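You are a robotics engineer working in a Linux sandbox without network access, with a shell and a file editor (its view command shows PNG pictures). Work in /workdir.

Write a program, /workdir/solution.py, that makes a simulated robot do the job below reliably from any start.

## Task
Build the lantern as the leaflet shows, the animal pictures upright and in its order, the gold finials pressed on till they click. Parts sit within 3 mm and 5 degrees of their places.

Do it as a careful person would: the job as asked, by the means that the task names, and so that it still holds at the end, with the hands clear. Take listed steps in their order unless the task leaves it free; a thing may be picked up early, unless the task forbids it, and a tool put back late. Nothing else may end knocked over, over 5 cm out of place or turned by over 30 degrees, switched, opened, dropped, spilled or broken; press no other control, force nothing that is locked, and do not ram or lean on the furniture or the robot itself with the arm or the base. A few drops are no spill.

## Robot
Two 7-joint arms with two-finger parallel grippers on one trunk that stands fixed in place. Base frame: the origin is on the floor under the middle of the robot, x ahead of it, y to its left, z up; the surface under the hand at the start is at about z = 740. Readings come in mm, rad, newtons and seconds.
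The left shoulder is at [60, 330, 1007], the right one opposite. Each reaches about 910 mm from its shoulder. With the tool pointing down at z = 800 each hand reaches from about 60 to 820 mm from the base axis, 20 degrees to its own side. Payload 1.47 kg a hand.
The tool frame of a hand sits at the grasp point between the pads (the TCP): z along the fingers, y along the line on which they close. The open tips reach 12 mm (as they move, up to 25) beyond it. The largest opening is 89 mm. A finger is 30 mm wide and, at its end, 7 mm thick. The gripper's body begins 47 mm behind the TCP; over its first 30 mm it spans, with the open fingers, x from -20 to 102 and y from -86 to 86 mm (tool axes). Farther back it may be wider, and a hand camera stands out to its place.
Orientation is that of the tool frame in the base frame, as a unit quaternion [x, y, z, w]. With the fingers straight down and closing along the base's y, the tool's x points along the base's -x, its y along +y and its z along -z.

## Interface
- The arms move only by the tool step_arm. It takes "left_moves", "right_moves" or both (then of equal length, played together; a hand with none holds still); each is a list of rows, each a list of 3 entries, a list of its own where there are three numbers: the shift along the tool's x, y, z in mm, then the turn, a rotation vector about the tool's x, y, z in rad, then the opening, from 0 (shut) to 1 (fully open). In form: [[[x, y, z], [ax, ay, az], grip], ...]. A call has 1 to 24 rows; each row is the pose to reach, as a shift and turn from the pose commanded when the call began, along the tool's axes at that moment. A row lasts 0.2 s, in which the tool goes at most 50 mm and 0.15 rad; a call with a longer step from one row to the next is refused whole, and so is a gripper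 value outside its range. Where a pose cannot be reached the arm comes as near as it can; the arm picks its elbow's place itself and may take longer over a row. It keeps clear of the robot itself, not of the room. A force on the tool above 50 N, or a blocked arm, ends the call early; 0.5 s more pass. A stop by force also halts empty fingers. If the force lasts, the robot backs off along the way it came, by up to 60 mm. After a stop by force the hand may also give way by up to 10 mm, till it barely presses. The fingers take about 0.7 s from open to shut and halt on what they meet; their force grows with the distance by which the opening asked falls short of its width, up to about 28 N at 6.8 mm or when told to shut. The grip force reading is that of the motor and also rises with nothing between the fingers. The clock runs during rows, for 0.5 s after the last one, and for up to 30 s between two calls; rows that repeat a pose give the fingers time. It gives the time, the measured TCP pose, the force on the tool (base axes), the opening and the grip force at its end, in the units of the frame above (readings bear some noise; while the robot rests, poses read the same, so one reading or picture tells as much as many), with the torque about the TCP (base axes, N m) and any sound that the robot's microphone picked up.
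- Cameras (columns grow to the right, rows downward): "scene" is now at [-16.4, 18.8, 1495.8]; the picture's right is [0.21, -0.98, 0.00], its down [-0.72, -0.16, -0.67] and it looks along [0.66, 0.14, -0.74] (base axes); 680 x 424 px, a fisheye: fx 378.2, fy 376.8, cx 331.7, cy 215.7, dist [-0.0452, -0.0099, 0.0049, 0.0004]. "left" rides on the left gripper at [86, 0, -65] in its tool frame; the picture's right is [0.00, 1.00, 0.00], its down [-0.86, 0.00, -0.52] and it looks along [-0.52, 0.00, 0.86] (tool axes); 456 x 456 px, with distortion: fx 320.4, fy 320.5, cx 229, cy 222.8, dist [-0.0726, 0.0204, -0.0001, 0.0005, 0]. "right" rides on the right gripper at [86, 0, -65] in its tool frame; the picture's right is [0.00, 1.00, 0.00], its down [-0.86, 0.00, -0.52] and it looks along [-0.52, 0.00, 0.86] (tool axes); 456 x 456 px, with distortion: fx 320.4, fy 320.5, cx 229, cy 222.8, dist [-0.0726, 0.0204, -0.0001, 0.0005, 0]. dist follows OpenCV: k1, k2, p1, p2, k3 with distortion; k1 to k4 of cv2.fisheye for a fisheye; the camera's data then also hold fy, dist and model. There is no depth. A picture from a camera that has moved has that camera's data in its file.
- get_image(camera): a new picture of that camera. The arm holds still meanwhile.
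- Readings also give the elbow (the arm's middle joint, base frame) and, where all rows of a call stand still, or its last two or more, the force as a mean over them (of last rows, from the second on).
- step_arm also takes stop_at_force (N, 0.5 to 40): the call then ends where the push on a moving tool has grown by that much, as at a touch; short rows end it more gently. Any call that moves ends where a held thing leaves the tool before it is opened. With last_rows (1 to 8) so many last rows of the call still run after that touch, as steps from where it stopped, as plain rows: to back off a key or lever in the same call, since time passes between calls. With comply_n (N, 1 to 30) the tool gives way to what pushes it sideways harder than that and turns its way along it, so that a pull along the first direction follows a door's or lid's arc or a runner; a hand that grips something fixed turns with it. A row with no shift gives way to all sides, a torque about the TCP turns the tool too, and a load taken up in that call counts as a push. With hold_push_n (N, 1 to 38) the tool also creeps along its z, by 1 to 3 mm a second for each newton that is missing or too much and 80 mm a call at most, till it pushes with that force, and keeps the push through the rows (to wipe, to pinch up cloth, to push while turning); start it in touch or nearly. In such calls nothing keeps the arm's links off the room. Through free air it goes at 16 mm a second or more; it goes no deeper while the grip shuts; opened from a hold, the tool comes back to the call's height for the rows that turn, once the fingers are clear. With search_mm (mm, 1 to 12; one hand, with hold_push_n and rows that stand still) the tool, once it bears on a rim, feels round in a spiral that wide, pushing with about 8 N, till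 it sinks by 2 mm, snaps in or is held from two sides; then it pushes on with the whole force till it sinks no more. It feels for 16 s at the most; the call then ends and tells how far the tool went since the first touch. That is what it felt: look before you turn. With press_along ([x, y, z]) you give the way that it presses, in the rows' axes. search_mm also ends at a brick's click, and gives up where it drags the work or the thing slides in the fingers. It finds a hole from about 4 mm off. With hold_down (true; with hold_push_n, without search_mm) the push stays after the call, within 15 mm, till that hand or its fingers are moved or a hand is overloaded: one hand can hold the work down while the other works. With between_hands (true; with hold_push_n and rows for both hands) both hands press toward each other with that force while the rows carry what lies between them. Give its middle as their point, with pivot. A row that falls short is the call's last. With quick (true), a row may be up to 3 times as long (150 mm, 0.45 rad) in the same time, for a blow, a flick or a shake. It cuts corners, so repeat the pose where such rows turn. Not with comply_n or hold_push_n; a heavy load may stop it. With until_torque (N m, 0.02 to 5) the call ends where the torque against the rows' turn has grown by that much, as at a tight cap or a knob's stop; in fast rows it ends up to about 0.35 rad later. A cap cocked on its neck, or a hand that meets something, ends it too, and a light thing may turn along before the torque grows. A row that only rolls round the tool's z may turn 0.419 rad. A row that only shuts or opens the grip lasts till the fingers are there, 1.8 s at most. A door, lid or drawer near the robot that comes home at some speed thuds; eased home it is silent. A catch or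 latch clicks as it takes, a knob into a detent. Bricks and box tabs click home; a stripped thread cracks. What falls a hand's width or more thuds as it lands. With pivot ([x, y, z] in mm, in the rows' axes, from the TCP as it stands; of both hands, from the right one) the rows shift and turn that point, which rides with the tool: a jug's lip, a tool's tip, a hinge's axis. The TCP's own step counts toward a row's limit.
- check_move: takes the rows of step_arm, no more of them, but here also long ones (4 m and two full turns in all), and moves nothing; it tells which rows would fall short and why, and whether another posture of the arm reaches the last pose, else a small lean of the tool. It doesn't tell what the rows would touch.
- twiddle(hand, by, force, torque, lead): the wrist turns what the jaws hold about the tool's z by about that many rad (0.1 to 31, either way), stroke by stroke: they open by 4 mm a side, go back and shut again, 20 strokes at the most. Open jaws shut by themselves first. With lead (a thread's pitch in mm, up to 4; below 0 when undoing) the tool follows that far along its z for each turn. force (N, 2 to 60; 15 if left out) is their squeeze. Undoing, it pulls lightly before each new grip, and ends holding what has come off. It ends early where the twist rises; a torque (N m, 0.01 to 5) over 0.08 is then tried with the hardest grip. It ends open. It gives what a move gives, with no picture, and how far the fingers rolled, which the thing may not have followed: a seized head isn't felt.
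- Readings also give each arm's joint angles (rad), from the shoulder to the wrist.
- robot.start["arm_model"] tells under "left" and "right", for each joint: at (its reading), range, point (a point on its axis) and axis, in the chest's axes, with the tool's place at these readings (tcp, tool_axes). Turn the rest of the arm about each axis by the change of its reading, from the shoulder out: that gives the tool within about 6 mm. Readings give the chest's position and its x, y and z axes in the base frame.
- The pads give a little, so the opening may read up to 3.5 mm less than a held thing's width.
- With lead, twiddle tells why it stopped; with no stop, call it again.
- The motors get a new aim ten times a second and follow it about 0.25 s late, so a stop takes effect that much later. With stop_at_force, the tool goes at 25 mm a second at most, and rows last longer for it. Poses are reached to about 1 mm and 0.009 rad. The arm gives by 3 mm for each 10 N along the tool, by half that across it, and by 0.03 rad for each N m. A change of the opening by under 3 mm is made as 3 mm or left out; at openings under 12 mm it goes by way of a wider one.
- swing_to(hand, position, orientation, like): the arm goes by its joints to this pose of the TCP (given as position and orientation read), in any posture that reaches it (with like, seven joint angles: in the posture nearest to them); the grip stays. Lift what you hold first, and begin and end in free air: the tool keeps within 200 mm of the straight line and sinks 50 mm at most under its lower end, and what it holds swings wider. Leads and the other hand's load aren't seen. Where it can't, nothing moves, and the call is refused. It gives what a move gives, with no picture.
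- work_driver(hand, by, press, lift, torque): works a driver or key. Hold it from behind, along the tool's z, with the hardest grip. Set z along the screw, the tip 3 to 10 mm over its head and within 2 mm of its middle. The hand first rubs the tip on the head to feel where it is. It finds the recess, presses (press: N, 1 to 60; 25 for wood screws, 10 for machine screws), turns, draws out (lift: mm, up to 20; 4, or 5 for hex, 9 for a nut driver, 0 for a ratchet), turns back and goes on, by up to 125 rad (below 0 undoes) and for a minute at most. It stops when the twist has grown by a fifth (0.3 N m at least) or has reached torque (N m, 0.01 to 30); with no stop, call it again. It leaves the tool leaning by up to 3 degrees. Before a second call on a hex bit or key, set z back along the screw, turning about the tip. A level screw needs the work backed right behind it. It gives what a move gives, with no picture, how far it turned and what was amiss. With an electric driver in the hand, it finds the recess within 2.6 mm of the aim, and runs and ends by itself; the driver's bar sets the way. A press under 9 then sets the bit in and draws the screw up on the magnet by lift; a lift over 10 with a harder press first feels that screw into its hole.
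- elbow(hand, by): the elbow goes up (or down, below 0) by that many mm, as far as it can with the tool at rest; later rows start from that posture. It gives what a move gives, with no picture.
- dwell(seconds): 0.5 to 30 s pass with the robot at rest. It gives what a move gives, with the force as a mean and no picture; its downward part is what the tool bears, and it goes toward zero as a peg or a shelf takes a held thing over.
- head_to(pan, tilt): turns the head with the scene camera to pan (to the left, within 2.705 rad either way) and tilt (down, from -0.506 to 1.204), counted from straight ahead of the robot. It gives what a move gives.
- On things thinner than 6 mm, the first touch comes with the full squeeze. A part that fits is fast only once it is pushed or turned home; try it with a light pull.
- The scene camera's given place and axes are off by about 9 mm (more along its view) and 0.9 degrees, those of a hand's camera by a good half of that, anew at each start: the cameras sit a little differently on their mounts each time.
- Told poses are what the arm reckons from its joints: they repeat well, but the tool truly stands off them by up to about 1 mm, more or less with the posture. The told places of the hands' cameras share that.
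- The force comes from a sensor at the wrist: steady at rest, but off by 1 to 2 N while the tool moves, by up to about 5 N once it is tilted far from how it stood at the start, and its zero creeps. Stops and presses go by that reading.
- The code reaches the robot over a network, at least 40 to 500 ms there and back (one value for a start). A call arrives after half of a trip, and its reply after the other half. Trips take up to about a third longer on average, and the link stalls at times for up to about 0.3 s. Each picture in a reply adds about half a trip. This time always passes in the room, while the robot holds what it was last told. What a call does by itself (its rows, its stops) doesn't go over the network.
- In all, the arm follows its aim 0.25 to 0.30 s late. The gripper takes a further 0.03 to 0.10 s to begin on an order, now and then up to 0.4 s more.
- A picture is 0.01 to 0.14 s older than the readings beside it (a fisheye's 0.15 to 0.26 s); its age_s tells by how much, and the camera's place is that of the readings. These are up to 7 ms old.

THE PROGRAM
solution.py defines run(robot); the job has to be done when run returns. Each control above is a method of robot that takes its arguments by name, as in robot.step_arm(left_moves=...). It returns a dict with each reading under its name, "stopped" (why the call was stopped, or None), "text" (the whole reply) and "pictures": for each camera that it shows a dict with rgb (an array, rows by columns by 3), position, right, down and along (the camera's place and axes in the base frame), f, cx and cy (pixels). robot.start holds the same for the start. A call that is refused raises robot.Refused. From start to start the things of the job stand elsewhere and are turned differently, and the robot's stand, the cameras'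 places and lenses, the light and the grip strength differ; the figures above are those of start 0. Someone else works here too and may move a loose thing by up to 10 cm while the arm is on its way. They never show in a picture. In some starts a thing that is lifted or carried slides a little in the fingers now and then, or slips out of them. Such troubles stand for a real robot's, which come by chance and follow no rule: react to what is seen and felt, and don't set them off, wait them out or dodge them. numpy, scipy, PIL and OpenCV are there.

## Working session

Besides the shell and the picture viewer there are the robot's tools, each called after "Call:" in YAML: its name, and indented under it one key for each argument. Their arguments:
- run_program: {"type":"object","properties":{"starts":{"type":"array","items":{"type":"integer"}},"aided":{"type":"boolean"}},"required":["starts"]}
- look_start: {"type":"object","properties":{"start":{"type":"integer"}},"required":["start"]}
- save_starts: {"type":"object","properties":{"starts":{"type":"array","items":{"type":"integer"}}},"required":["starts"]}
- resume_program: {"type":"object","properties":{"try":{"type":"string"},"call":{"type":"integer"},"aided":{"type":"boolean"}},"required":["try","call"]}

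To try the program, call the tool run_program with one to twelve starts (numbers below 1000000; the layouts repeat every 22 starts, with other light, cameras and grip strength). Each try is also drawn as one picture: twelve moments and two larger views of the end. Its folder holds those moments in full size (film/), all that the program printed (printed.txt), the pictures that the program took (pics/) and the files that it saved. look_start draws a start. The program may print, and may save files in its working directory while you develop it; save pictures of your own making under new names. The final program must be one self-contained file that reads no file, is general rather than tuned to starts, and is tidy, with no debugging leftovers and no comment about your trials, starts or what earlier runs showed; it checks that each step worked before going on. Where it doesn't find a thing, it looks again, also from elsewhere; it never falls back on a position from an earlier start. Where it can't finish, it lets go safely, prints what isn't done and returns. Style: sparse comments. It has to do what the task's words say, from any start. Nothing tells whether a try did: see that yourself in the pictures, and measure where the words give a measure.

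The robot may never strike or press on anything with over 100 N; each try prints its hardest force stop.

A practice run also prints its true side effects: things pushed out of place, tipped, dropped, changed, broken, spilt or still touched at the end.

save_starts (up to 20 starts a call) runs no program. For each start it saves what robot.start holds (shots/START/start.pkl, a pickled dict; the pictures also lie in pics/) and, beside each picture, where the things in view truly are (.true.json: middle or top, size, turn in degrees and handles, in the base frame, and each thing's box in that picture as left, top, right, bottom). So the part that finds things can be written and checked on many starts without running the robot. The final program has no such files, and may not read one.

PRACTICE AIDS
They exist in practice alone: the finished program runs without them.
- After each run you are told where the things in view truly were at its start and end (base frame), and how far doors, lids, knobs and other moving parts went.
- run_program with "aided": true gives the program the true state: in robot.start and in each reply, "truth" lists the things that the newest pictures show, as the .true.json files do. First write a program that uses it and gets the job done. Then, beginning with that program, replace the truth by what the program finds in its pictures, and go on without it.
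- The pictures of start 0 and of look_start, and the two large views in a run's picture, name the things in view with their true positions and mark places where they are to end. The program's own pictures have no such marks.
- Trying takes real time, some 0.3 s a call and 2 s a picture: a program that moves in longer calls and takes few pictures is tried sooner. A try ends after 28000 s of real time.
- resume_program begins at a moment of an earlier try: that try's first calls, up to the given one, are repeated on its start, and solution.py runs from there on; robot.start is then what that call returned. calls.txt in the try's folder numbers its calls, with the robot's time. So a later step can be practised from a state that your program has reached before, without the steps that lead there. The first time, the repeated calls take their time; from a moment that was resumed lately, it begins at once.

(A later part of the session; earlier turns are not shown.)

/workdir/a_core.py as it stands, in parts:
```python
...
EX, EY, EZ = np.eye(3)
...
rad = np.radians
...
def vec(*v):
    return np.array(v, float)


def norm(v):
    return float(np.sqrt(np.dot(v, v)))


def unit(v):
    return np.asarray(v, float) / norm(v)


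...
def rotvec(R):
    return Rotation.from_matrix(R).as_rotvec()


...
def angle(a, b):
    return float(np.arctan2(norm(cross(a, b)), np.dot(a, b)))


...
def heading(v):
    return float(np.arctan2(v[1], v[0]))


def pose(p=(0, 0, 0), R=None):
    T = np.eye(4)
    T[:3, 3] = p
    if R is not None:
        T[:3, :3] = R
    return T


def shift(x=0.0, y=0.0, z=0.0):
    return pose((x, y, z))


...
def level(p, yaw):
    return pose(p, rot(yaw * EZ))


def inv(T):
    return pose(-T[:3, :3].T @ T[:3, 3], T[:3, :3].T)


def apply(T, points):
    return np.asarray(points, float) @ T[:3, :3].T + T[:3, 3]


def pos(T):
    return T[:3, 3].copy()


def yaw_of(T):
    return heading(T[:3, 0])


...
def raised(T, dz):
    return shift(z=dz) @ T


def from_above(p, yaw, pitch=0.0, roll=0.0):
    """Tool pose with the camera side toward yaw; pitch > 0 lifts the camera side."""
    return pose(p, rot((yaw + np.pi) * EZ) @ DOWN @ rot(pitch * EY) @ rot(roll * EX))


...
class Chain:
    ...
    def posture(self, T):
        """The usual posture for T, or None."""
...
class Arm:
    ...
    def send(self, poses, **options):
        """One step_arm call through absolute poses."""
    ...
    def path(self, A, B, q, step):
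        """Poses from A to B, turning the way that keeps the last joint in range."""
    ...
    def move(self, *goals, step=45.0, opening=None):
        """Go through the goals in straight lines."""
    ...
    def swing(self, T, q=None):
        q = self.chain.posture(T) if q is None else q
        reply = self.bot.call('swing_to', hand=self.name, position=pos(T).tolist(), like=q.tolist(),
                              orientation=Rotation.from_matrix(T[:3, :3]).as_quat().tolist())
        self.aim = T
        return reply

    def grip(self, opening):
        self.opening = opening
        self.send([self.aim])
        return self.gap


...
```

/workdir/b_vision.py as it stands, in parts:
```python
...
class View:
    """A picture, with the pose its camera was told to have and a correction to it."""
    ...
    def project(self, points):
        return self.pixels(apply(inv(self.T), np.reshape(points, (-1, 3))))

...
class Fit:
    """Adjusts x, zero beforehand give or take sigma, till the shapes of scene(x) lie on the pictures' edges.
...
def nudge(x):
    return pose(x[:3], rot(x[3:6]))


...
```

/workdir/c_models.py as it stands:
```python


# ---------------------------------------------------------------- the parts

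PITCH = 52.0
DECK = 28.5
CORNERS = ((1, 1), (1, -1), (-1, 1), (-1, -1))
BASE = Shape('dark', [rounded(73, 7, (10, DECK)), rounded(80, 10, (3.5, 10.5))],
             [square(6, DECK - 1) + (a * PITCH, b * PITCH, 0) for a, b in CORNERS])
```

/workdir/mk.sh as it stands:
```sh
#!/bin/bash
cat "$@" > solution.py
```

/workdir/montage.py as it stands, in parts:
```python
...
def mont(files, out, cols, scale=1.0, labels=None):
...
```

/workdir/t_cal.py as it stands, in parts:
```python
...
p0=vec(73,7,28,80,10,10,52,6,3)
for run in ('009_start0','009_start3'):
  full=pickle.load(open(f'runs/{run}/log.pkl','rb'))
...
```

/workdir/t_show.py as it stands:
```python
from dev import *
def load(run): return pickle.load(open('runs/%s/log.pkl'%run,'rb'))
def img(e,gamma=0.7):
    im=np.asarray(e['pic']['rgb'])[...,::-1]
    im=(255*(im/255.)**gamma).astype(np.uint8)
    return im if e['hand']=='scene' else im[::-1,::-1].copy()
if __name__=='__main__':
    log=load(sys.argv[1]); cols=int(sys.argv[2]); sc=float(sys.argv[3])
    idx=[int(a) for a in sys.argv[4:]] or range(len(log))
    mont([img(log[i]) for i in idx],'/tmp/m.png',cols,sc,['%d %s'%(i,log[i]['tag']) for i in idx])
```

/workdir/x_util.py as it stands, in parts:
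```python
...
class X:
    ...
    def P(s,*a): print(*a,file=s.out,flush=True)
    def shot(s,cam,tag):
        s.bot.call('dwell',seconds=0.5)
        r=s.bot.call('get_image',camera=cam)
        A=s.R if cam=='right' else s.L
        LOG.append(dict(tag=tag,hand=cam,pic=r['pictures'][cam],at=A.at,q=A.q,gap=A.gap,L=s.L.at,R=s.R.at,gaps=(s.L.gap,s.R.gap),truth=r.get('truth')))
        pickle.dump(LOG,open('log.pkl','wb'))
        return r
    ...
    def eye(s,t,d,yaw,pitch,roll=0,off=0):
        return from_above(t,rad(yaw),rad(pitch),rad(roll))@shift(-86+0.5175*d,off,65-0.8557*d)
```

View /tmp/m.png

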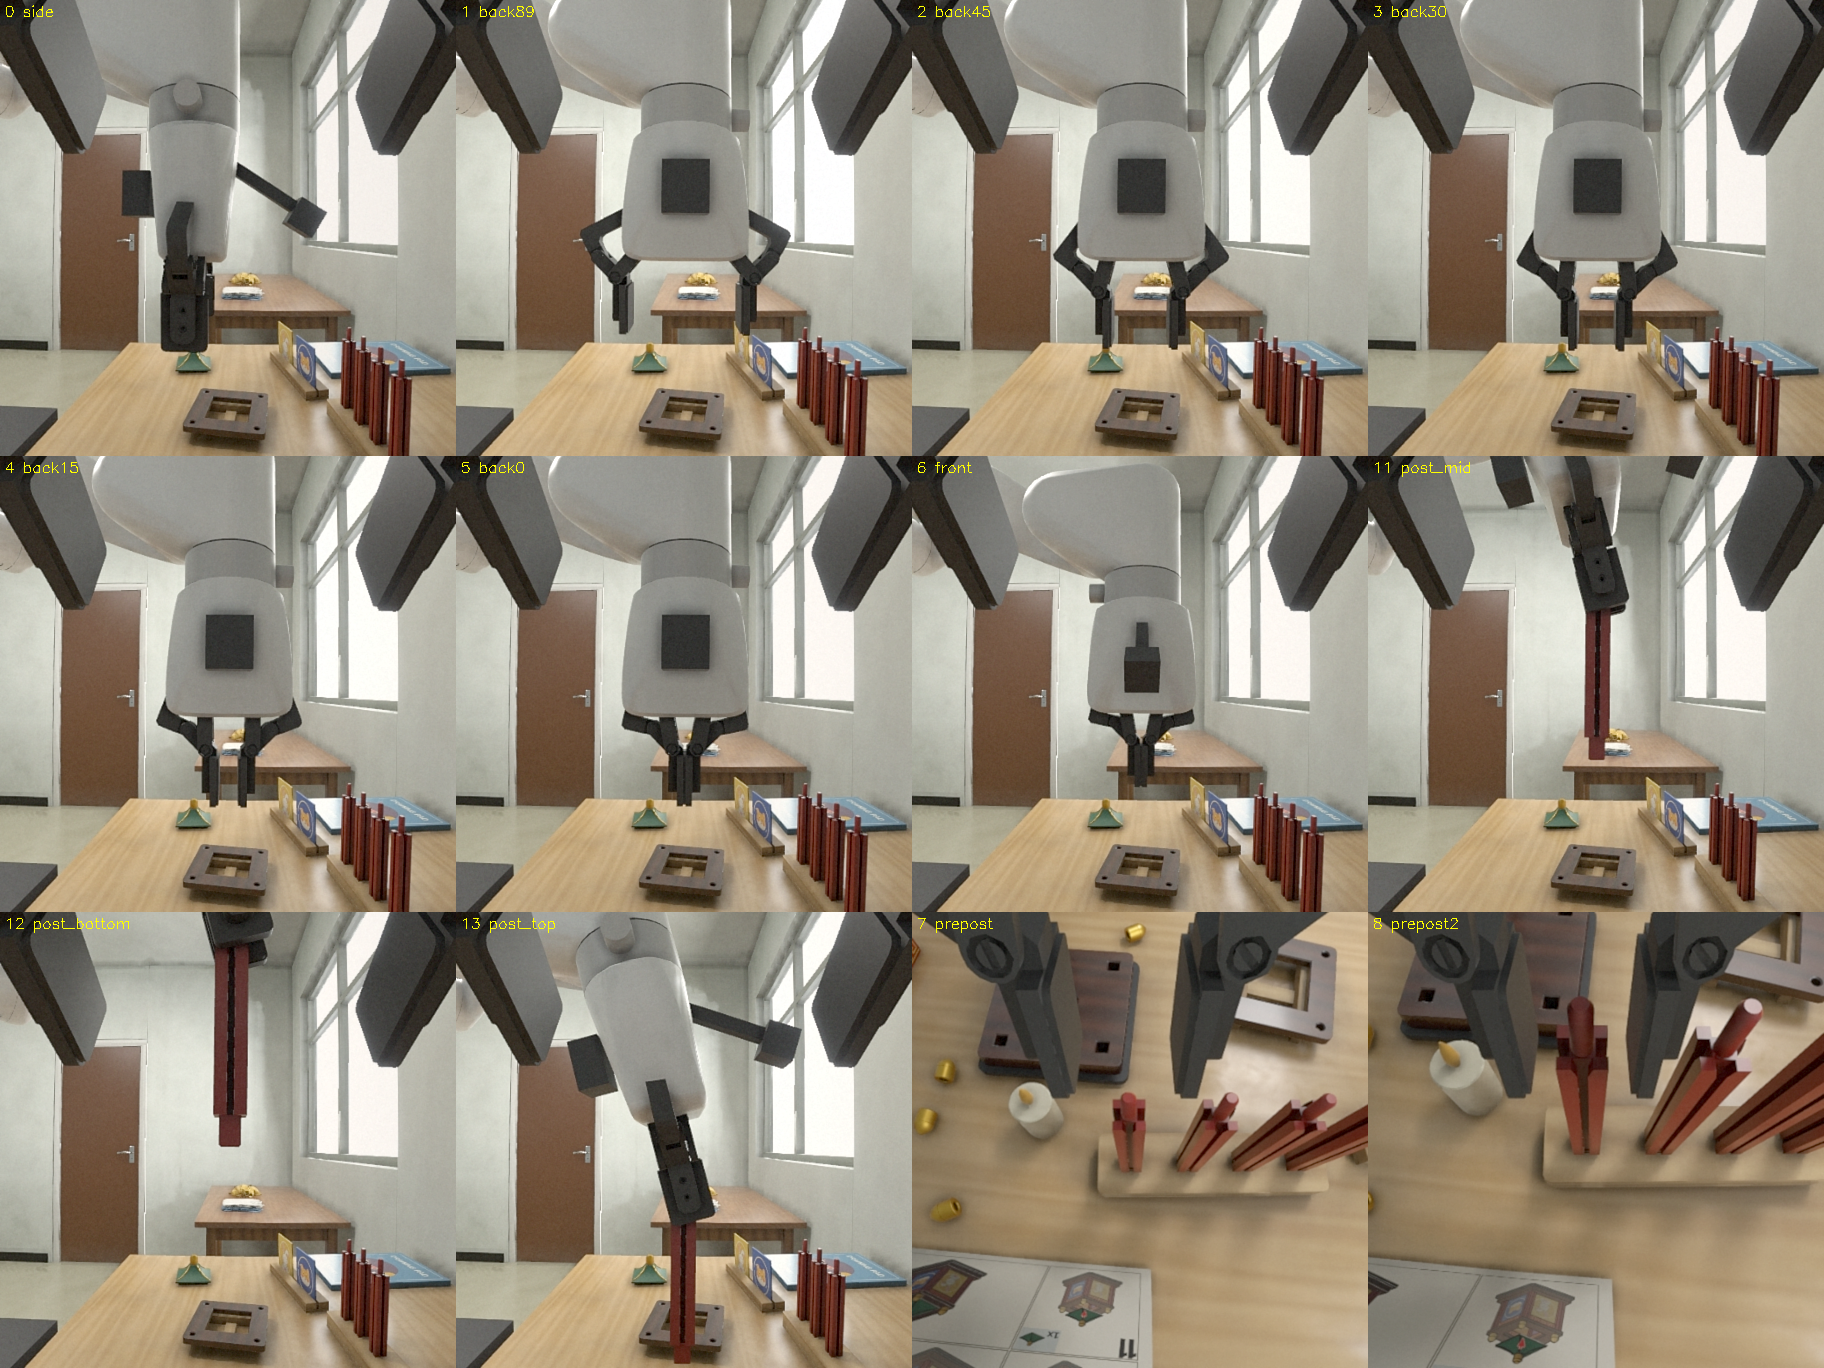

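```bash
cd /workdir && cat > t_meas.py <<'E'
from t_show import *
MOUNT=pose((86,0,-65),Rotation.from_euler('zyx',[90,-31.15,0],degrees=True).as_matrix())
def calib(run):
    log=load(run); B=[e for e in log if e['tag']=='B'][0]['B']-(0,0,28)
    out={}
    Lv=[e for e in log if e['tag']=='base' and e['hand']=='left']
    views=[View(e['pic']) for e in Lv]
    for v in views: v.blind[330:]=1
    B0=level(B,0); fix=np.eye(4)
    for reaches in ((25,18,12,8,5),(5,3,2,2)):
        def scene(x):
            Bx=level(pos(B0)+(x[0],x[1],0),yaw_of(B0)+x[2])
            return [(v,inv(e['at']@MOUNT@fix@nudge(x[3:]))@Bx,BASE,np.zeros_like(v.blind)) for v,e in zip(views,Lv)]
        f=Fit(scene,[20,20,0.03,5,5,8,0.015,0.015,0.015],reaches)
        B0=level(pos(B0)+(f.x[0],f.x[1],0),yaw_of(B0)+f.x[2]); fix=fix@nudge(f.x[3:])
    print('left',pos(B0),np.degrees(yaw_of(B0)),pos(fix),np.degrees(rotvec(fix[:3,:3])),f.score)
    out['left']=fix
    Rv=[e for e in log if e['tag']=='base' and e['hand']=='right']
    views=[View(e['pic']) for e in Rv]
    for v in views: v.blind[330:]=1
    f=Fit(lambda x:[(v,inv(e['at']@MOUNT@nudge(x))@B0,BASE,np.zeros_like(v.blind)) for v,e in zip(views,Rv)],[5,5,8,0.015,0.015,0.015],(20,12,8,5,3,2,2))
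    print('right',f.x[:3],np.degrees(f.x[3:]),f.score,f.spread)
    out['right']=nudge(f.x); out['B']=B0
    return out
if not os.path.exists('cal0.pkl'): pickle.dump(calib('009_start0'),open('cal0.pkl','wb'))
CAL=pickle.load(open('cal0.pkl','rb'))
def view(e):
    v=View(e['pic']); v.T=e['at']@MOUNT@CAL[e['hand']]; return v
def rect(v,O,ex,ey,xr,yr,s=4,grid=10,gamma=0.6):
    xs=np.arange(xr[0],xr[1],1/s); ys=np.arange(yr[0],yr[1],1/s)
    X,Y=np.meshgrid(xs,ys); P=O+X[...,None]*ex+Y[...,None]*ey
    uv=v.project(P.reshape(-1,3)).reshape(X.shape+(2,)).astype(np.float32)
    im=cv2.remap(v.rgb[...,::-1],uv[...,0],uv[...,1],cv2.INTER_CUBIC)
    im=(255*(np.clip(im,0,255)/255)**gamma).astype(np.uint8); g=im.copy()
    for a in range(int(np.ceil(xr[0]/grid))*grid,int(xr[1]),grid):
        c=int(round((a-xr[0])*s)); cv2.line(g,(c,0),(c,9999),(255,128,0) if a else (0,255,0),1)
    for a in range(int(np.ceil(yr[0]/grid))*grid,int(yr[1]),grid):
        c=int(round((a-yr[0])*s)); cv2.line(g,(0,c),(9999,c),(255,128,0) if a else (0,255,0),1)
    im=cv2.addWeighted(im,0.65,g,0.35,0)
    k=grid*(2 if grid*s<34 else 1)
    for a in range(int(np.ceil(xr[0]/k))*k,int(xr[1]),k): cv2.putText(im,str(a),(int((a-xr[0])*s)+1,im.shape[0]-4),0,0.36,(0,0,255),1)
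    for a in range(int(np.ceil(yr[0]/k))*k,int(yr[1]),k): cv2.putText(im,str(a),(1,int((a-yr[0])*s)-2),0,0.36,(0,0,255),1)
    return im
if __name__=='__main__':
    log=load('010_start0'); ims=[]
    e=log[0]; T=e['L']; ims.append(rect(view(e),pos(T),T[:3,0],T[:3,2],(-100,120),(-230,40),2.6))
    for i in (1,3,5):
        e=log[i]; T=e['L']; ims.append(rect(view(e),pos(T),T[:3,1],T[:3,2],(-110,110),(-230,40),2.6))
    mont(ims,'/tmp/m.png',2,1)
E
python3 t_meas.py
```

```text
left [540.24 200.01 740.  ] -0.04422483313046066 [-3.07  1.94  9.27] [ 0.47 -0.76  0.1 ] 0.8118899733806566
right [ 0.81 -2.24  3.65] [-0.42  0.32 -0.22] 0.6516587677725119 [0.59 0.35 0.18 0.   0.   0.  ]
```

View /tmp/m.png

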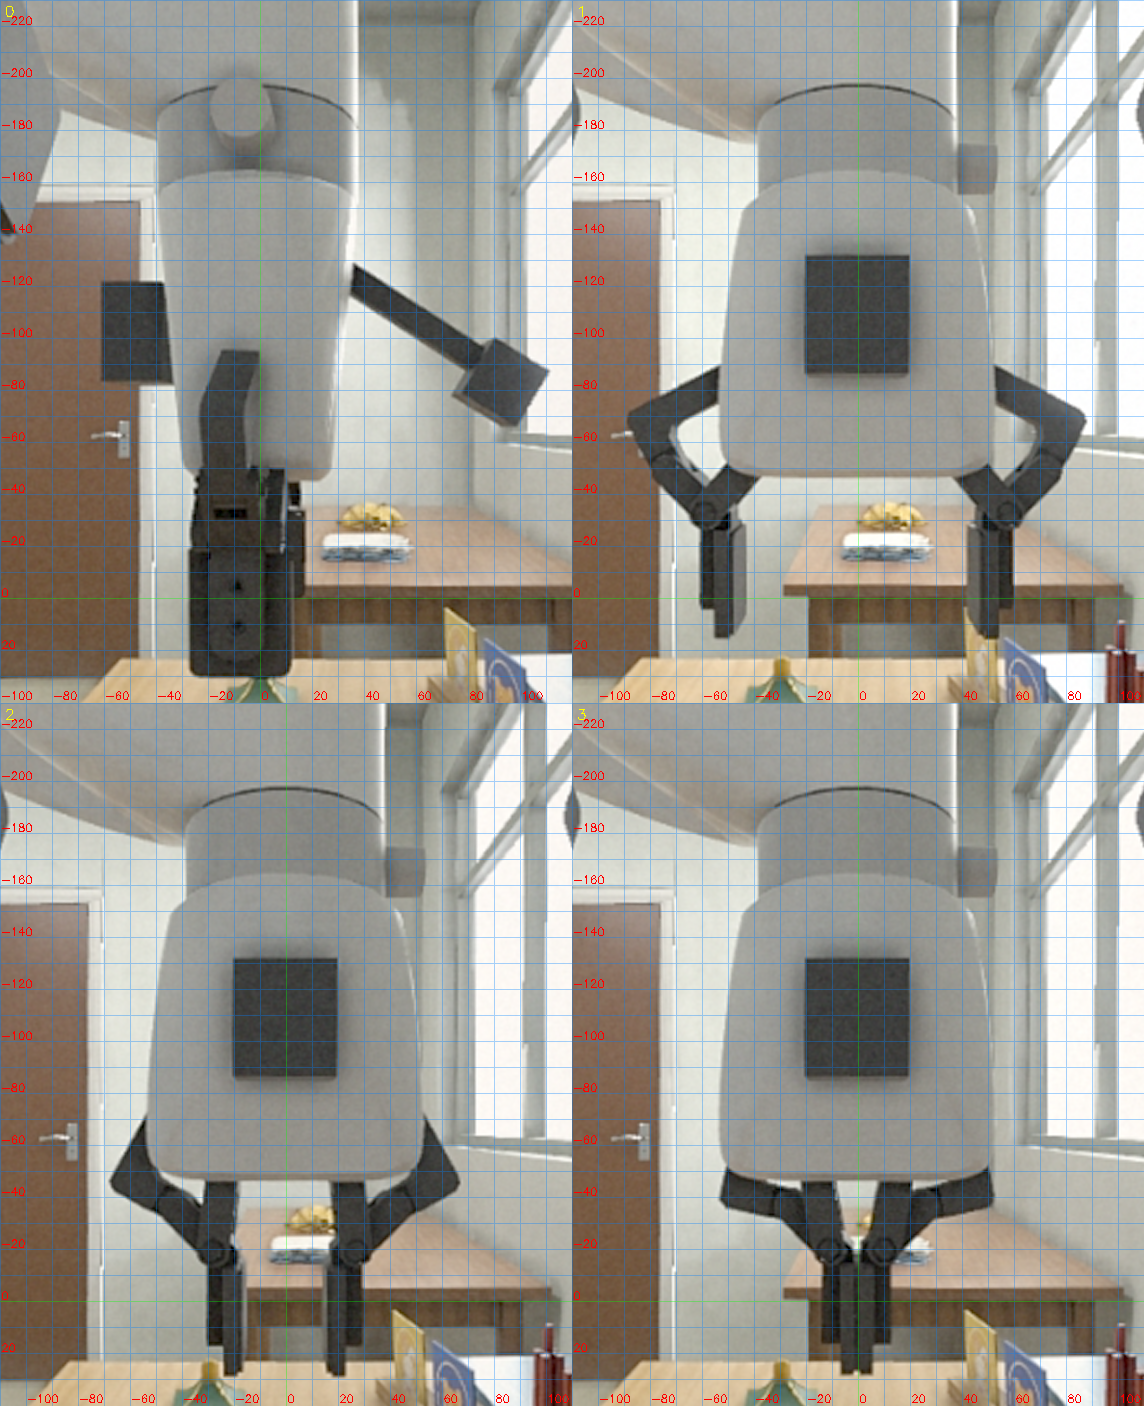

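```bash
cd /workdir && cat > t2.py <<'E'
from t_meas import *
log=load('010_start0'); ims=[]
print([(i,e['tag']) for i,e in enumerate(log)])
e=log[12]; T=e['L']; ims.append(rect(view(e),pos(T)+(0,-6,-133),EX,-EZ,(-20,20),(-35,10),11,5))
e=log[13]; T=e['L']; v=view(e); ims.append(rect(v,vec(707,292,907),EX,-EZ,(-25,25),(-10,40),9,5))
for i in (17,18,19,20):
    e=log[i]; ims.append(rect(view(e),vec(592,252,886),EX,EY,(-22,22),(-22,22),11,5))
mont(ims,'/tmp/m.png',3,1)
mont([img(log[i]) for i in (14,15,17,18,20,21)],'/tmp/m2.png',3,1.2)
E
python3 t2.py
```

```text
[(0, 'side'), (1, 'back89'), (2, 'back45'), (3, 'back30'), (4, 'back15'), (5, 'back0'), (6, 'front'), (7, 'prepost'), (8, 'prepost2'), (9, 'gripped'), (10, 'lifted'), (11, 'post_mid'), (12, 'post_bottom'), (13, 'post_top'), (14, 'pre'), (15, 'in'), (16, 'open'), (17, 'top'), (18, 'top'), (19, 'top'), (20, 'top'), (21, 'top')]
```

View /tmp/m.png

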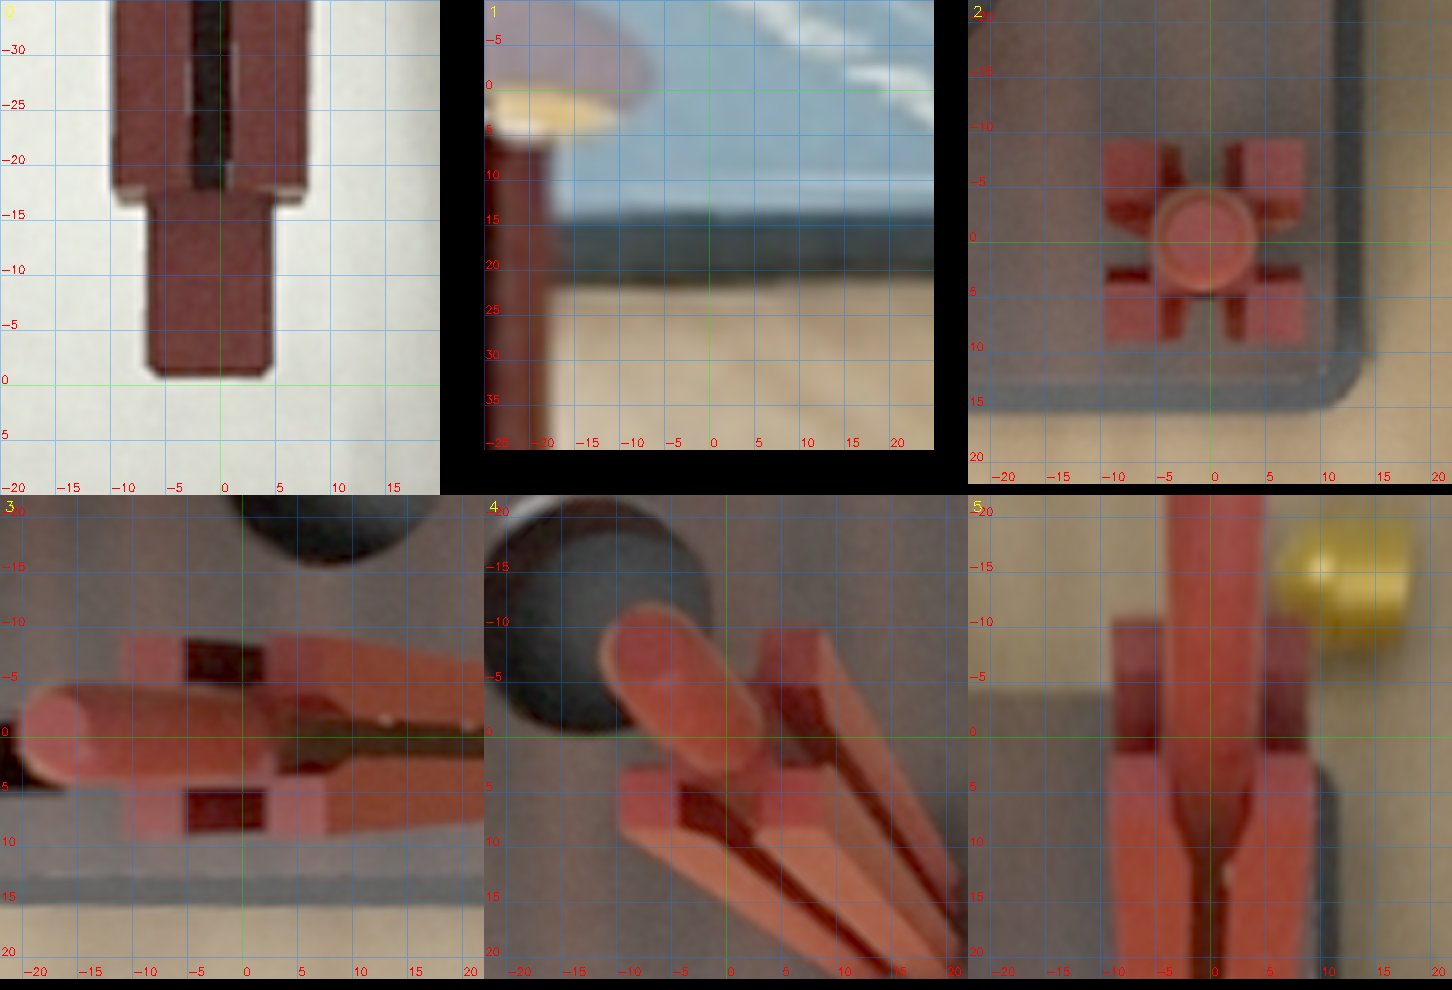

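View /tmp/m2.png

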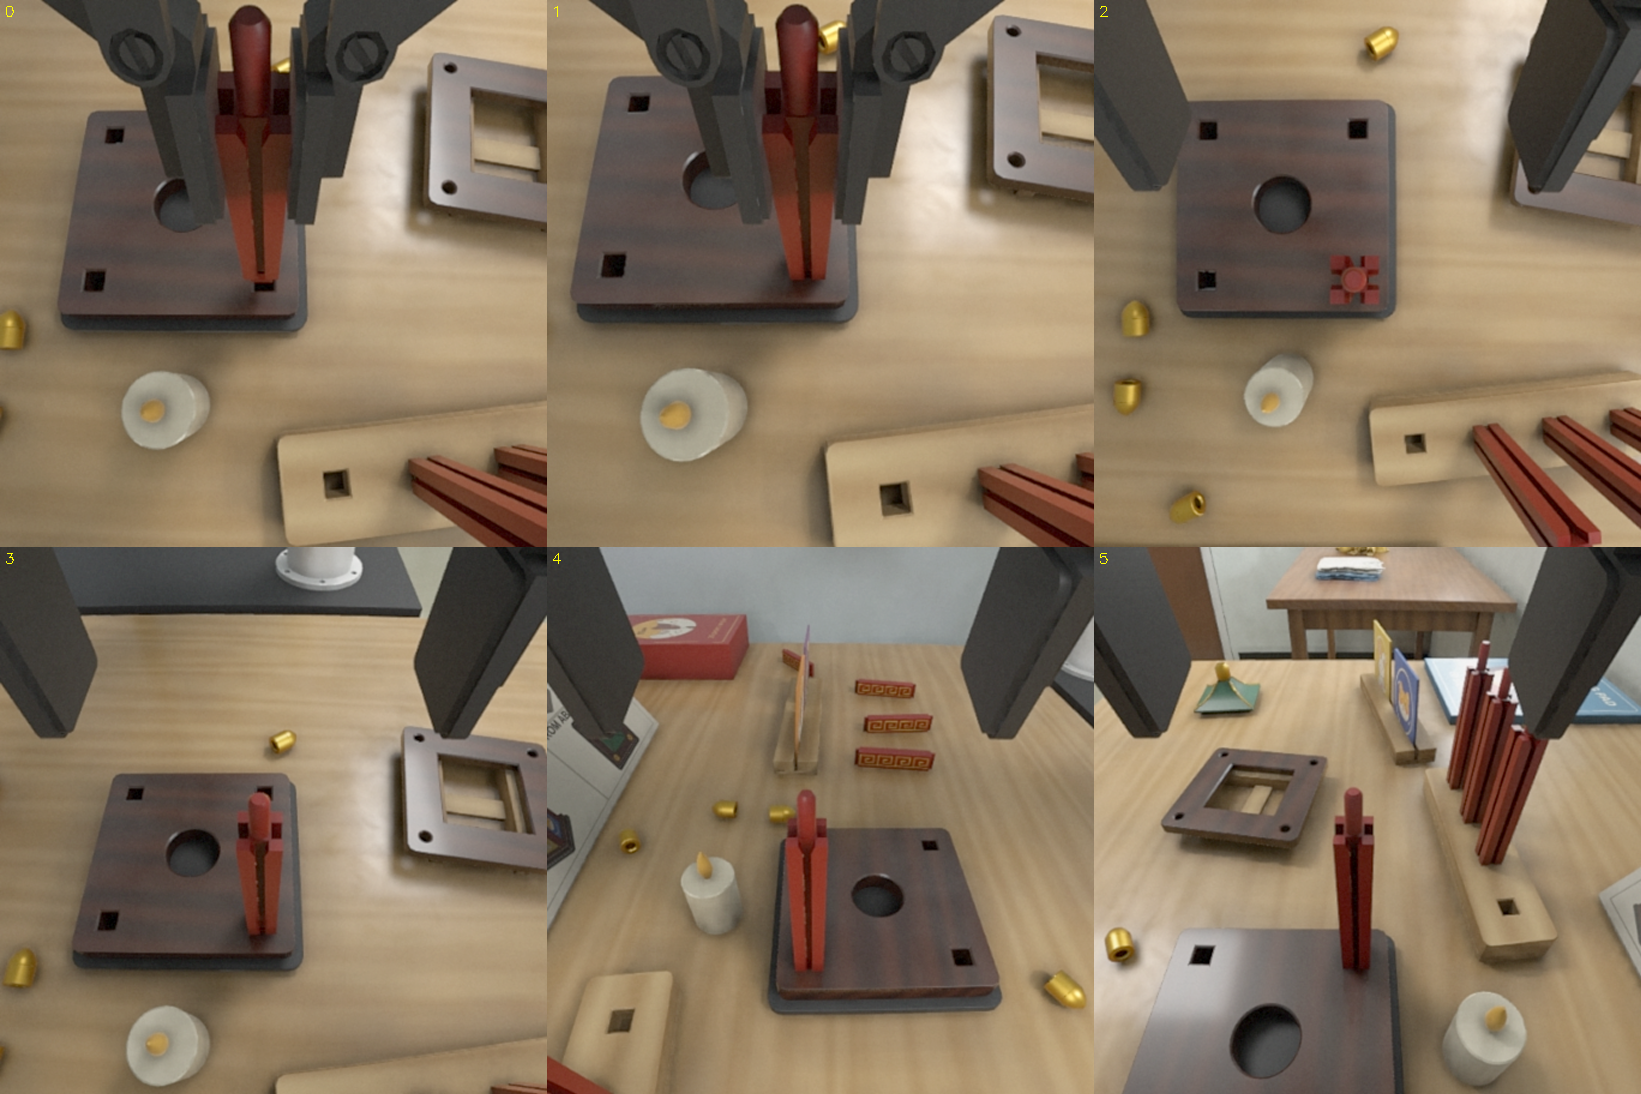

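```bash
cd /workdir && python3 - <<'E'
from t_show import *
log=load('010_start0')
for e in log[7:]:
    T=e['L']; print(e['tag'],pos(T),np.degrees(angle(T[:3,2],-EZ)).round(2),np.degrees(np.arcsin(T[2,1])).round(2),np.degrees(heading(T[:3,1])).round(2))
E
grep -A1 "^   58" runs/010_start0/log.txt | cut -c1-700; cat runs/010_start0/calls.txt | sed -n 36,40p | cut -c1-300
```

```text
prepost [707.2 291.8 972. ] 15.07 0.09 -84.92
prepost2 [707.  291.7 906.9] 15.07 0.09 -84.92
gripped [707.4 291.9 882.5] 15.07 0.09 -84.92
lifted [706.5 292.3 942.4] 14.85 -0.26 -84.88
post_mid [ 480.6  121.2 1150.3] 14.95 -0.03 -90.23
post_bottom [ 480.9   61.  1200. ] 14.95 -0.03 -90.23
post_top [ 480.   119.7 1040.4] 14.95 -0.03 -90.23
pre [592.2 251.3 916.5] 15.06 0.26 -89.8
in [592.6 251.3 884.6] 15.06 -0.27 -90.31
open [591.6 251.1 884.2] 14.93 -0.27 -90.31
top [552.2 251.1 939.9] 30.85 0.0 -90.0
top [588.2 251.6 962.1] 0.11 0.0 -89.89
top [581.2 240.6 960.1] 10.12 -0.17 -45.14
top [592.  281.6 974.5] 15.03 0.1 -0.15
top [591.9 221.4 974. ] 15.03 0.06 -179.83
   58 step_arm left {'stop_at_force': 8} t 76.4 p [593.  251.4 884.5] F [0.4 0.1 0.3] M [ 0.   -0.17  0.01] gap 18.0 28.1 stopped in row 5 (left hand): the force on the tool changed by as much as was asked; the commanded pose now lies on the row's line, as far along as the tool got left joints allow a turn about the tool's z of: [3.316, -2.967] | stopped in row 5 (left hand): the force on the tool changed by as much as was asked; the commanded pose now lies on the row's line, as far along as the tool got
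   59 dwell left {'seconds': 0.5} t 77.6 p [592.6 251.3 884.6] F [ 1.3  0.3 -0.6] M [ 0.02 -0.27  0.01] gap 18.0 27.7  
36 47.1 s get_image
37 48.9 s step_arm
38 50.0 s step_arm
39 51.2 s dwell
40 51.4 s get_image
```

View /workdir/runs/010_start0/film.png

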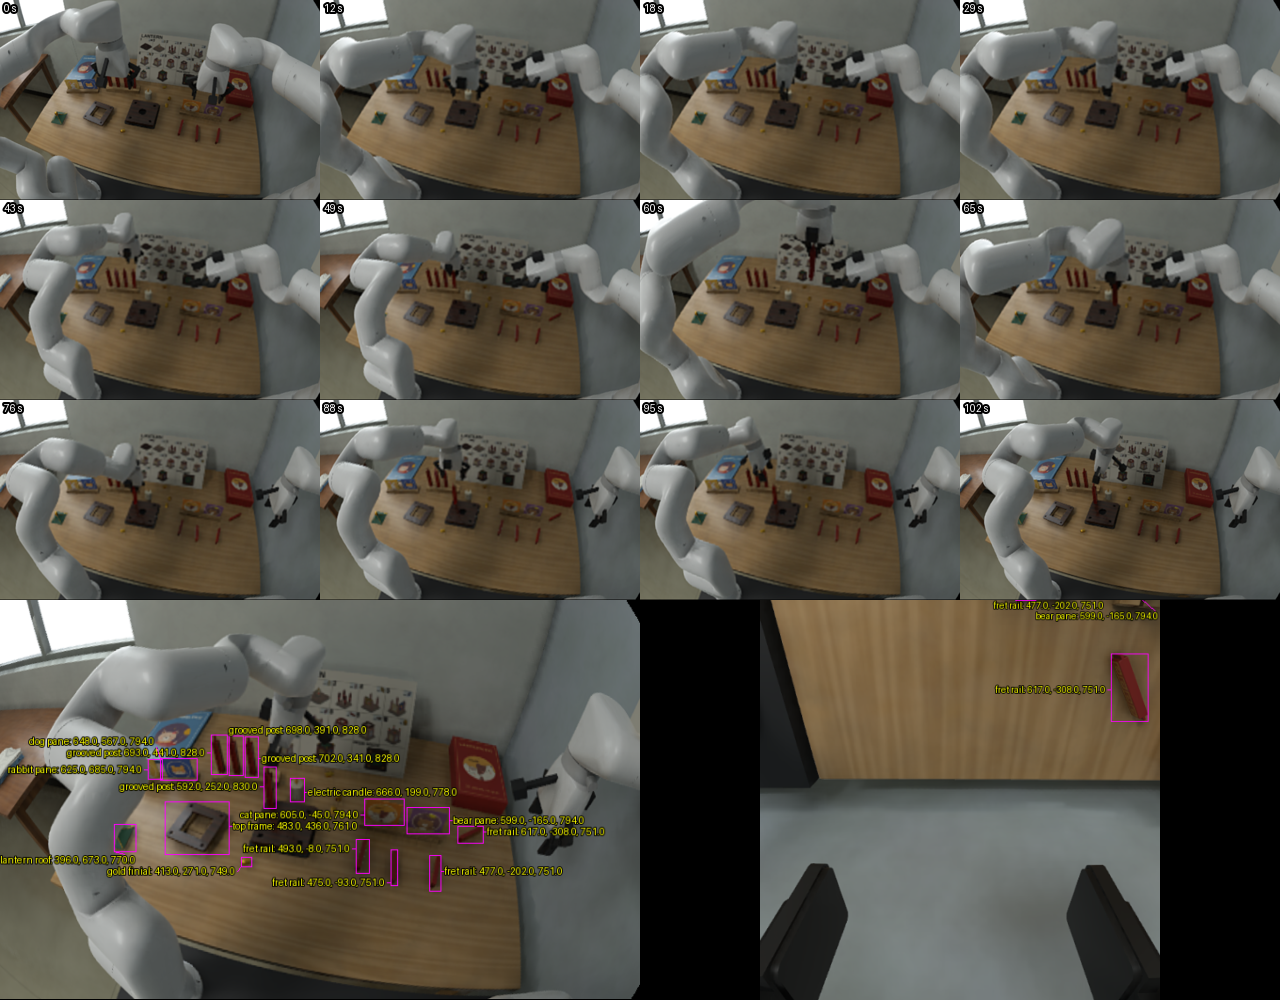

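```bash
cd /workdir
cat >> x_util.py <<'E'
    def settle(s,A,T,lead=(0,0,0)):
        cmd=T
        for i in range(4):
            A.send([cmd,cmd,cmd]); A.aim=cmd
            e=apply(T,lead)-apply(A.at,lead); w=rotvec(T[:3,:3]@A.at[:3,:3].T)
            s.P('settle',e,np.degrees(w))
            if norm(e)<0.35: break
            cmd=shift(*e)@cmd
    def down(s,A,dz,force=6,row=3,d=-EZ):
        n=int(min(24,np.ceil(dz/row))); T=A.aim
        return A.send([shift(*(d*dz*k/n))@T for k in range(1,n+1)]+[shift(*(d*dz))@T]*(n<24),stop_at_force=force)
    def pick(s,A,G,opening,tag,up=70,back=None):
        A.grip(opening)
        pre=raised(G,up) if back is None else G@shift(z=-back)
        hi=raised(pre,max(0,1040-pre[2,3]))
        if A.chain.posture(hi) is None: hi=raised(pre,max(0,980-pre[2,3]))
        A.swing(hi); A.move(pre); s.shot(A.name,tag+' pre')
        A.aim=pre; d=pos(G)-pos(pre); s.down(A,norm(d),6,10,unit(d)); s.settle(A,G)
        A.grip(0); A.aim=G
        A.move(raised(G,40),step=10); A.move(hi); s.shot(A.name,tag+' held')
    def put(s,A,G,opening,tag,up=25,lead=(0,0,0),hi=1060,over=4,force=6):
        pre=raised(G,up); H=raised(pre,max(10,hi-pre[2,3]))
        A.swing(H); A.move(pre); s.settle(A,pre,lead); s.shot(A.name,tag+' above')
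        z=A.aim
        r=s.down(A,up+over,force); s.P('>>>',tag,'short by',A.at[2,3]-G[2,3])
        s.shot(A.name,tag+' in')
        A.grip(opening); A.grip(opening); A.move(raised(A.aim,60),step=15); s.shot(A.name,tag+' done'); A.move(H)
E
cat > e3.py <<'E'
def run(robot):
    x=X(robot); L,R,P=x.L,x.R,x.P
    B=vec(540.2,200,740)
    R.swing(from_above((400,-330,1060),rad(90)))
    x.pick(L,from_above((666,199,800),rad(0)),60,'candle')
    x.put(L,from_above(B+(0,0,60+10),rad(0)),60,'candle',up=30,over=12,hi=1000)
    for (px,py),(a,b) in zip(((707,292),(702.3,341.5),(697.7,391.4),(693.3,441.2)),((1,-1),(1,1),(-1,-1),(-1,1))):
        x.pick(L,from_above((px,py,749+133),rad(5),rad(15)),32,'post')
        G=from_above(B+(a*52,b*52,11+133),0,rad(15))
        x.put(L,G,32,'post',up=27,lead=apply(inv(G),pos(G)-(0,0,133)),hi=1080)
    for (px,py),side,name in (((625,685),180,'rabbit'),((648,567),270,'dog')):
        x.pick(L,from_above((px,py,842),rad(-79+180)),24,name)
        n=vec(np.cos(rad(side)),np.sin(rad(side)),0)
        G=from_above(B+52*n+(0,0,28+96),rad(side-90))
        if name=='rabbit':
            L.swing(from_above((480,150,1100),rad(0))); R.swing(x.eye((480,150,1050),220,270,-59)); x.shot('right','paneA')
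            L.swing(from_above((480,150,1100),rad(170))); x.shot('right','paneB'); R.swing(from_above((400,-330,1060),rad(90)))
        x.put(L,G,14,name,up=150,lead=(0,0,96),hi=1030)
E
./mk.sh a_core.py b_vision.py c_models.py x_util.py e3.py
```

```text
(no output)
```

Call:
run_program:
  starts: [0]
  aided: true

```text
start 0: the program ran to its end; ended at 334 s after 222 calls; force stops 0; side effects: none; picture: runs/011_start0/film.png
truly, at the start (base frame, mm): electric candle middle [666.0, 199.0, 778.0], turned 113.0 degrees; grooved post middle [693.0, 441.0, 828.0], turned -85.0 degrees; grooved post middle [698.0, 391.0, 828.0], turned -85.0 degrees; grooved post middle [702.0, 341.0, 828.0], turned -85.0 degrees; grooved post middle [707.0, 292.0, 828.0], turned -85.0 degrees; rabbit pane middle [625.0, 685.0, 794.0], turned -79.0 degrees; fret rail middle [475.0, -93.0, 751.0], turned 3.0 degrees; dog pane middle [648.0, 567.0, 794.0], turned -79.0 degrees; fret rail middle [477.0, -202.0, 751.0], turned 171.0 degrees; cat pane middle [605.0, -45.0, 794.0], turned -93.0 degrees; fret rail middle [617.0, -308.0, 751.0], turned 125.0 degrees; bear pane middle [599.0, -165.0, 794.0], turned -93.0 degrees; fret rail middle [493.0, -8.0, 751.0], turned 175.0 degrees; top frame middle [483.0, 436.0, 761.0], turned -99.0 degrees; lantern roof middle [396.0, 673.0, 770.0], turned 4.0 degrees; gold finial middle [413.0, 271.0, 749.0], turned -57.0 degrees
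truly, at the end (base frame, mm): electric candle middle [541.0, 200.0, 788.0], turned 113.0 degrees; grooved post middle [488.0, 252.0, 830.0], turned -90.0 degrees; grooved post middle [488.0, 148.0, 830.0], turned -90.0 degrees; grooved post middle [592.0, 252.0, 830.0], turned -90.0 degrees; grooved post middle [592.0, 148.0, 830.0], turned -92.0 degrees; rabbit pane middle [488.0, 201.0, 816.0], turned -90.0 degrees; fret rail middle [475.0, -93.0, 751.0], turned 3.0 degrees; dog pane middle [539.0, 148.0, 816.0], turned 0.0 degrees; fret rail middle [477.0, -202.0, 751.0], turned 171.0 degrees; cat pane middle [605.0, -45.0, 794.0], turned -93.0 degrees; fret rail middle [617.0, -308.0, 751.0], turned 125.0 degrees; bear pane middle [599.0, -165.0, 794.0], turned -93.0 degrees; fret rail middle [493.0, -8.0, 751.0], turned 175.0 degrees; top frame middle [483.0, 436.0, 761.0], turned -99.0 degrees; lantern roof middle [396.0, 673.0, 770.0], turned 4.0 degrees; gold finial middle [413.0, 271.0, 749.0], turned -57.0 degrees
```

```bash
cd /workdir && grep -E "settle|>>>|stop_at" runs/011_start0/log.txt | sed -e 's/stopped in row \([0-9]*\).*/STOP \1/' -e 's/left joints allow.*//' | cut -c1-170; python3 - <<'E'
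from t_show import *
log=load('011_start0'); print([(i,e['tag']) for i,e in enumerate(log)])
E
```

```text
   7 step_arm left {'stop_at_force': 6} t 15.8 p [665.9 199.  800.4] F [0.  0.3 0.2] M [-0.04  0.    0.  ] gap 59.9 0.1  
settle [ 0.   0.1 -0.5] [ 0.11 -0.11  0.23]
settle [0.2 0.  0.5] [ 0.11 -0.11  0.23]
settle [-0.1  0.1 -0.5] [ 0.11 -0.11  0.23]
settle [0.1 0.1 0.7] [ 0.11 -0.11  0.23]
settle [-0.3  0.4  0.7] [-0.34 -0.11 -0.34]
settle [-0.1 -0.8  0. ] [-0.34 -0.11 -0.34]
settle [ 0.8  0.6 -0.1] [-0.34 -0.11 -0.34]
settle [-0.3 -0.8  0.2] [-0.34 -0.11 -0.34]
   25 step_arm left {'stop_at_force': 6} t 43.1 p [540.7 200.4 809.3] F [-0.4  0.2  0.5] M [-0.05 -0.04  0.  ] gap 38.0 28.0 STOP 13
>>> candle short by -0.7000000000000455
   39 step_arm left {'stop_at_force': 6} t 61.7 p [707.1 292.2 882. ] F [-0.5  0.  -0.2] M [ 0.   -0.08  0.01] gap 31.7 0.0  
settle [-0.2 -0.2 -0.3] [-0.12 -0.04 -0.22]
settle [-0.2 -0.2 -0.3] [-0.12 -0.04 -0.22]
settle [ 0.7  0.  -0.3] [-0.12 -0.04 -0.22]
settle [-0.7  0.9  0.7] [-0.12 -0.04 -0.22]
settle [0.56 0.67 0.4 ] [-0.14 -0.07  0.21]
settle [0.66 0.67 0.4 ] [-0.14 -0.07  0.21]
settle [ 0.06 -0.63 -0.6 ] [-0.14 -0.07  0.21]
settle [-0.24  0.17 -0.4 ] [-0.14 -0.07  0.21]
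   57 step_arm left {'stop_at_force': 6} t 87.3 p [593.2 147.8 883.2] F [-0.4  0.7  4.2] M [ 0.02  0.05 -0.01] gap 18.0 28.3  
>>> post short by -0.7999999999999545
   71 step_arm left {'stop_at_force': 6} t 104.5 p [702.  341.6 881.9] F [-0.4  0.  -0.2] M [ 0.   -0.06  0.  ] gap 32.0 0.1  
settle [ 0.2 -0.2 -0.2] [0.04 0.08 0.26]
settle [-0.84 -0.66  0.3 ] [-0.11  0.06 -0.01]
settle [-0.04  0.54  0.4 ] [-0.11  0.06 -0.01]
settle [-0.04  0.54  0.5 ] [-0.11  0.06 -0.01]
settle [ 0.36 -0.36 -0.8 ] [-0.11  0.06 -0.01]
   86 step_arm left {'stop_at_force': 6} t 126.0 p [592.5 251.9 884.3] F [-1.9  0.5  4.8] M [-0.02  0.12 -0.01] gap 18.0 28.0  
>>> post short by 0.2999999999999545
   100 step_arm left {'stop_at_force': 6} t 143.4 p [697.8 392.1 881.7] F [ 0.3 -0.1 -0.2] M [0.   0.03 0.01] gap 32.0 0.1  
settle [-0.2 -0.7  0.1] [-0.15 -0.04  0.01]
settle [-0.4  0.6 -0.2] [-0.15 -0.04  0.01]
settle [-0.2 -0.6 -0.2] [-0.15 -0.04  0.01]
settle [0.5 0.8 0.1] [-0.15 -0.04  0.01]
settle [-0.3   0.96 -0.4 ] [0.11 0.17 0.01]
settle [-0.1  -0.14  0.8 ] [0.11 0.17 0.01]
settle [-0.   -0.04 -0.6 ] [0.11 0.17 0.01]
settle [-0.   -0.04 -0.5 ] [0.11 0.17 0.01]
   118 step_arm left {'stop_at_force': 6} t 170.3 p [487.7 148.2 883.9] F [0.  0.3 0.4] M [-0.05  0.04 -0.01] gap 18.0 27.7 STOP 12
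>>> post short by -0.10000000000002274
   132 step_arm left {'stop_at_force': 6} t 187.6 p [693.7 441.4 882. ] F [-0.2  0.2 -0.1] M [-0.03 -0.02  0.  ] gap 32.0 0.1  
settle [-0.5 -0.2 -0.3] [-0.04 -0.05  0.03]
settle [ 0.6  0.2 -0.3] [-0.04 -0.05  0.03]
settle [-0.5  0.  -0.5] [-0.04 -0.05  0.03]
settle [0.5 0.2 0.6] [-0.04 -0.05  0.03]
settle [ 0.42 -0.3   0.7 ] [-0.13 -0.18  0.1 ]
settle [-0.14 -0.6  -0.4 ] [-0.13 -0.07  0.1 ]
settle [-0.34  0.5  -0.3 ] [-0.13 -0.07  0.1 ]
settle [-0.34  0.5  -0.3 ] [-0.13 -0.07  0.1 ]
   150 step_arm left {'stop_at_force': 6} t 213.8 p [488.1 251.7 883.3] F [-0.6  0.1  0.6] M [-0.01 -0.07  0.01] gap 18.0 28.2 STOP 12
>>> post short by -0.7000000000000455
   164 step_arm left {'stop_at_force': 6} t 233.7 p [625.1 685.2 842.3] F [0.  0.5 0.1] M [-0.08  0.    0.01] gap 23.9 0.0  
settle [-0.1 -0.2 -0.1] [ 0.07  0.09 -0.12]
settle [ 0.2   0.17 -0.2 ] [ 0.16 -0.   -0.  ]
   184 step_arm left {'stop_at_force': 6} t 276.2 p [488.9 199.8 863.6] F [ 0.  -0.2  0.3] M [0.02 0.   0.  ] gap 2.9 25.0 STOP 24
>>> rabbit short by -0.39999999999997726
   198 step_arm left {'stop_at_force': 6} t 295.7 p [648.  567.  842.7] F [ 0.1  0.1 -0.3] M [-0.02  0.02  0.  ] gap 23.9 0.2  
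settle [-0.1  0.  -0.8] [0.   0.   0.13]
settle [0.1 0.  0.2] [0.   0.   0.13]
settle [-0.69  0.09  0.7 ] [ 0.11  0.11 -0.  ]
settle [ 0.42  0.19 -0.4 ] [ 0.11  0.23 -0.  ]
settle [-0.78 -0.21  0.6 ] [ 0.11  0.23 -0.  ]
settle [ 1.67 -0.58 -0.3 ] [-0.34 -0.46 -0.11]
   214 step_arm left {'stop_at_force': 6} t 326.2 p [539.8 147.9 864. ] F [2.1 0.5 0.4] M [ 0.01 -0.18 -0.02] gap 2.9 25.5 STOP 24
>>> dog short by 0.0
[(0, 'candle pre'), (1, 'candle held'), (2, 'candle above'), (3, 'candle in'), (4, 'candle done'), (5, 'post pre'), (6, 'post held'), (7, 'post above'), (8, 'post in'), (9, 'post done'), (10, 'post pre'), (11, 'post held'), (12, 'post above'), (13, 'post in'), (14, 'post done'), (15, 'post pre'), (16, 'post held'), (17, 'post above'), (18, 'post in'), (19, 'post done'), (20, 'post pre'), (21, 'post held'), (22, 'post above'), (23, 'post in'), (24, 'post done'), (25, 'rabbit pre'), (26, 'rabbit held'), (27, 'paneA'), (28, 'paneB'), (29, 'rabbit above'), (30, 'rabbit in'), (31, 'rabbit done'), (32, 'dog pre'), (33, 'dog held'), (34, 'dog above'), (35, 'dog in'), (36, 'dog done')]
```

```bash
cd /workdir && python3 t_show.py 011_start0 4 1.0 27 28 25 26 29 30 31 34 0 2 3 36
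```

```text
(no output)
```

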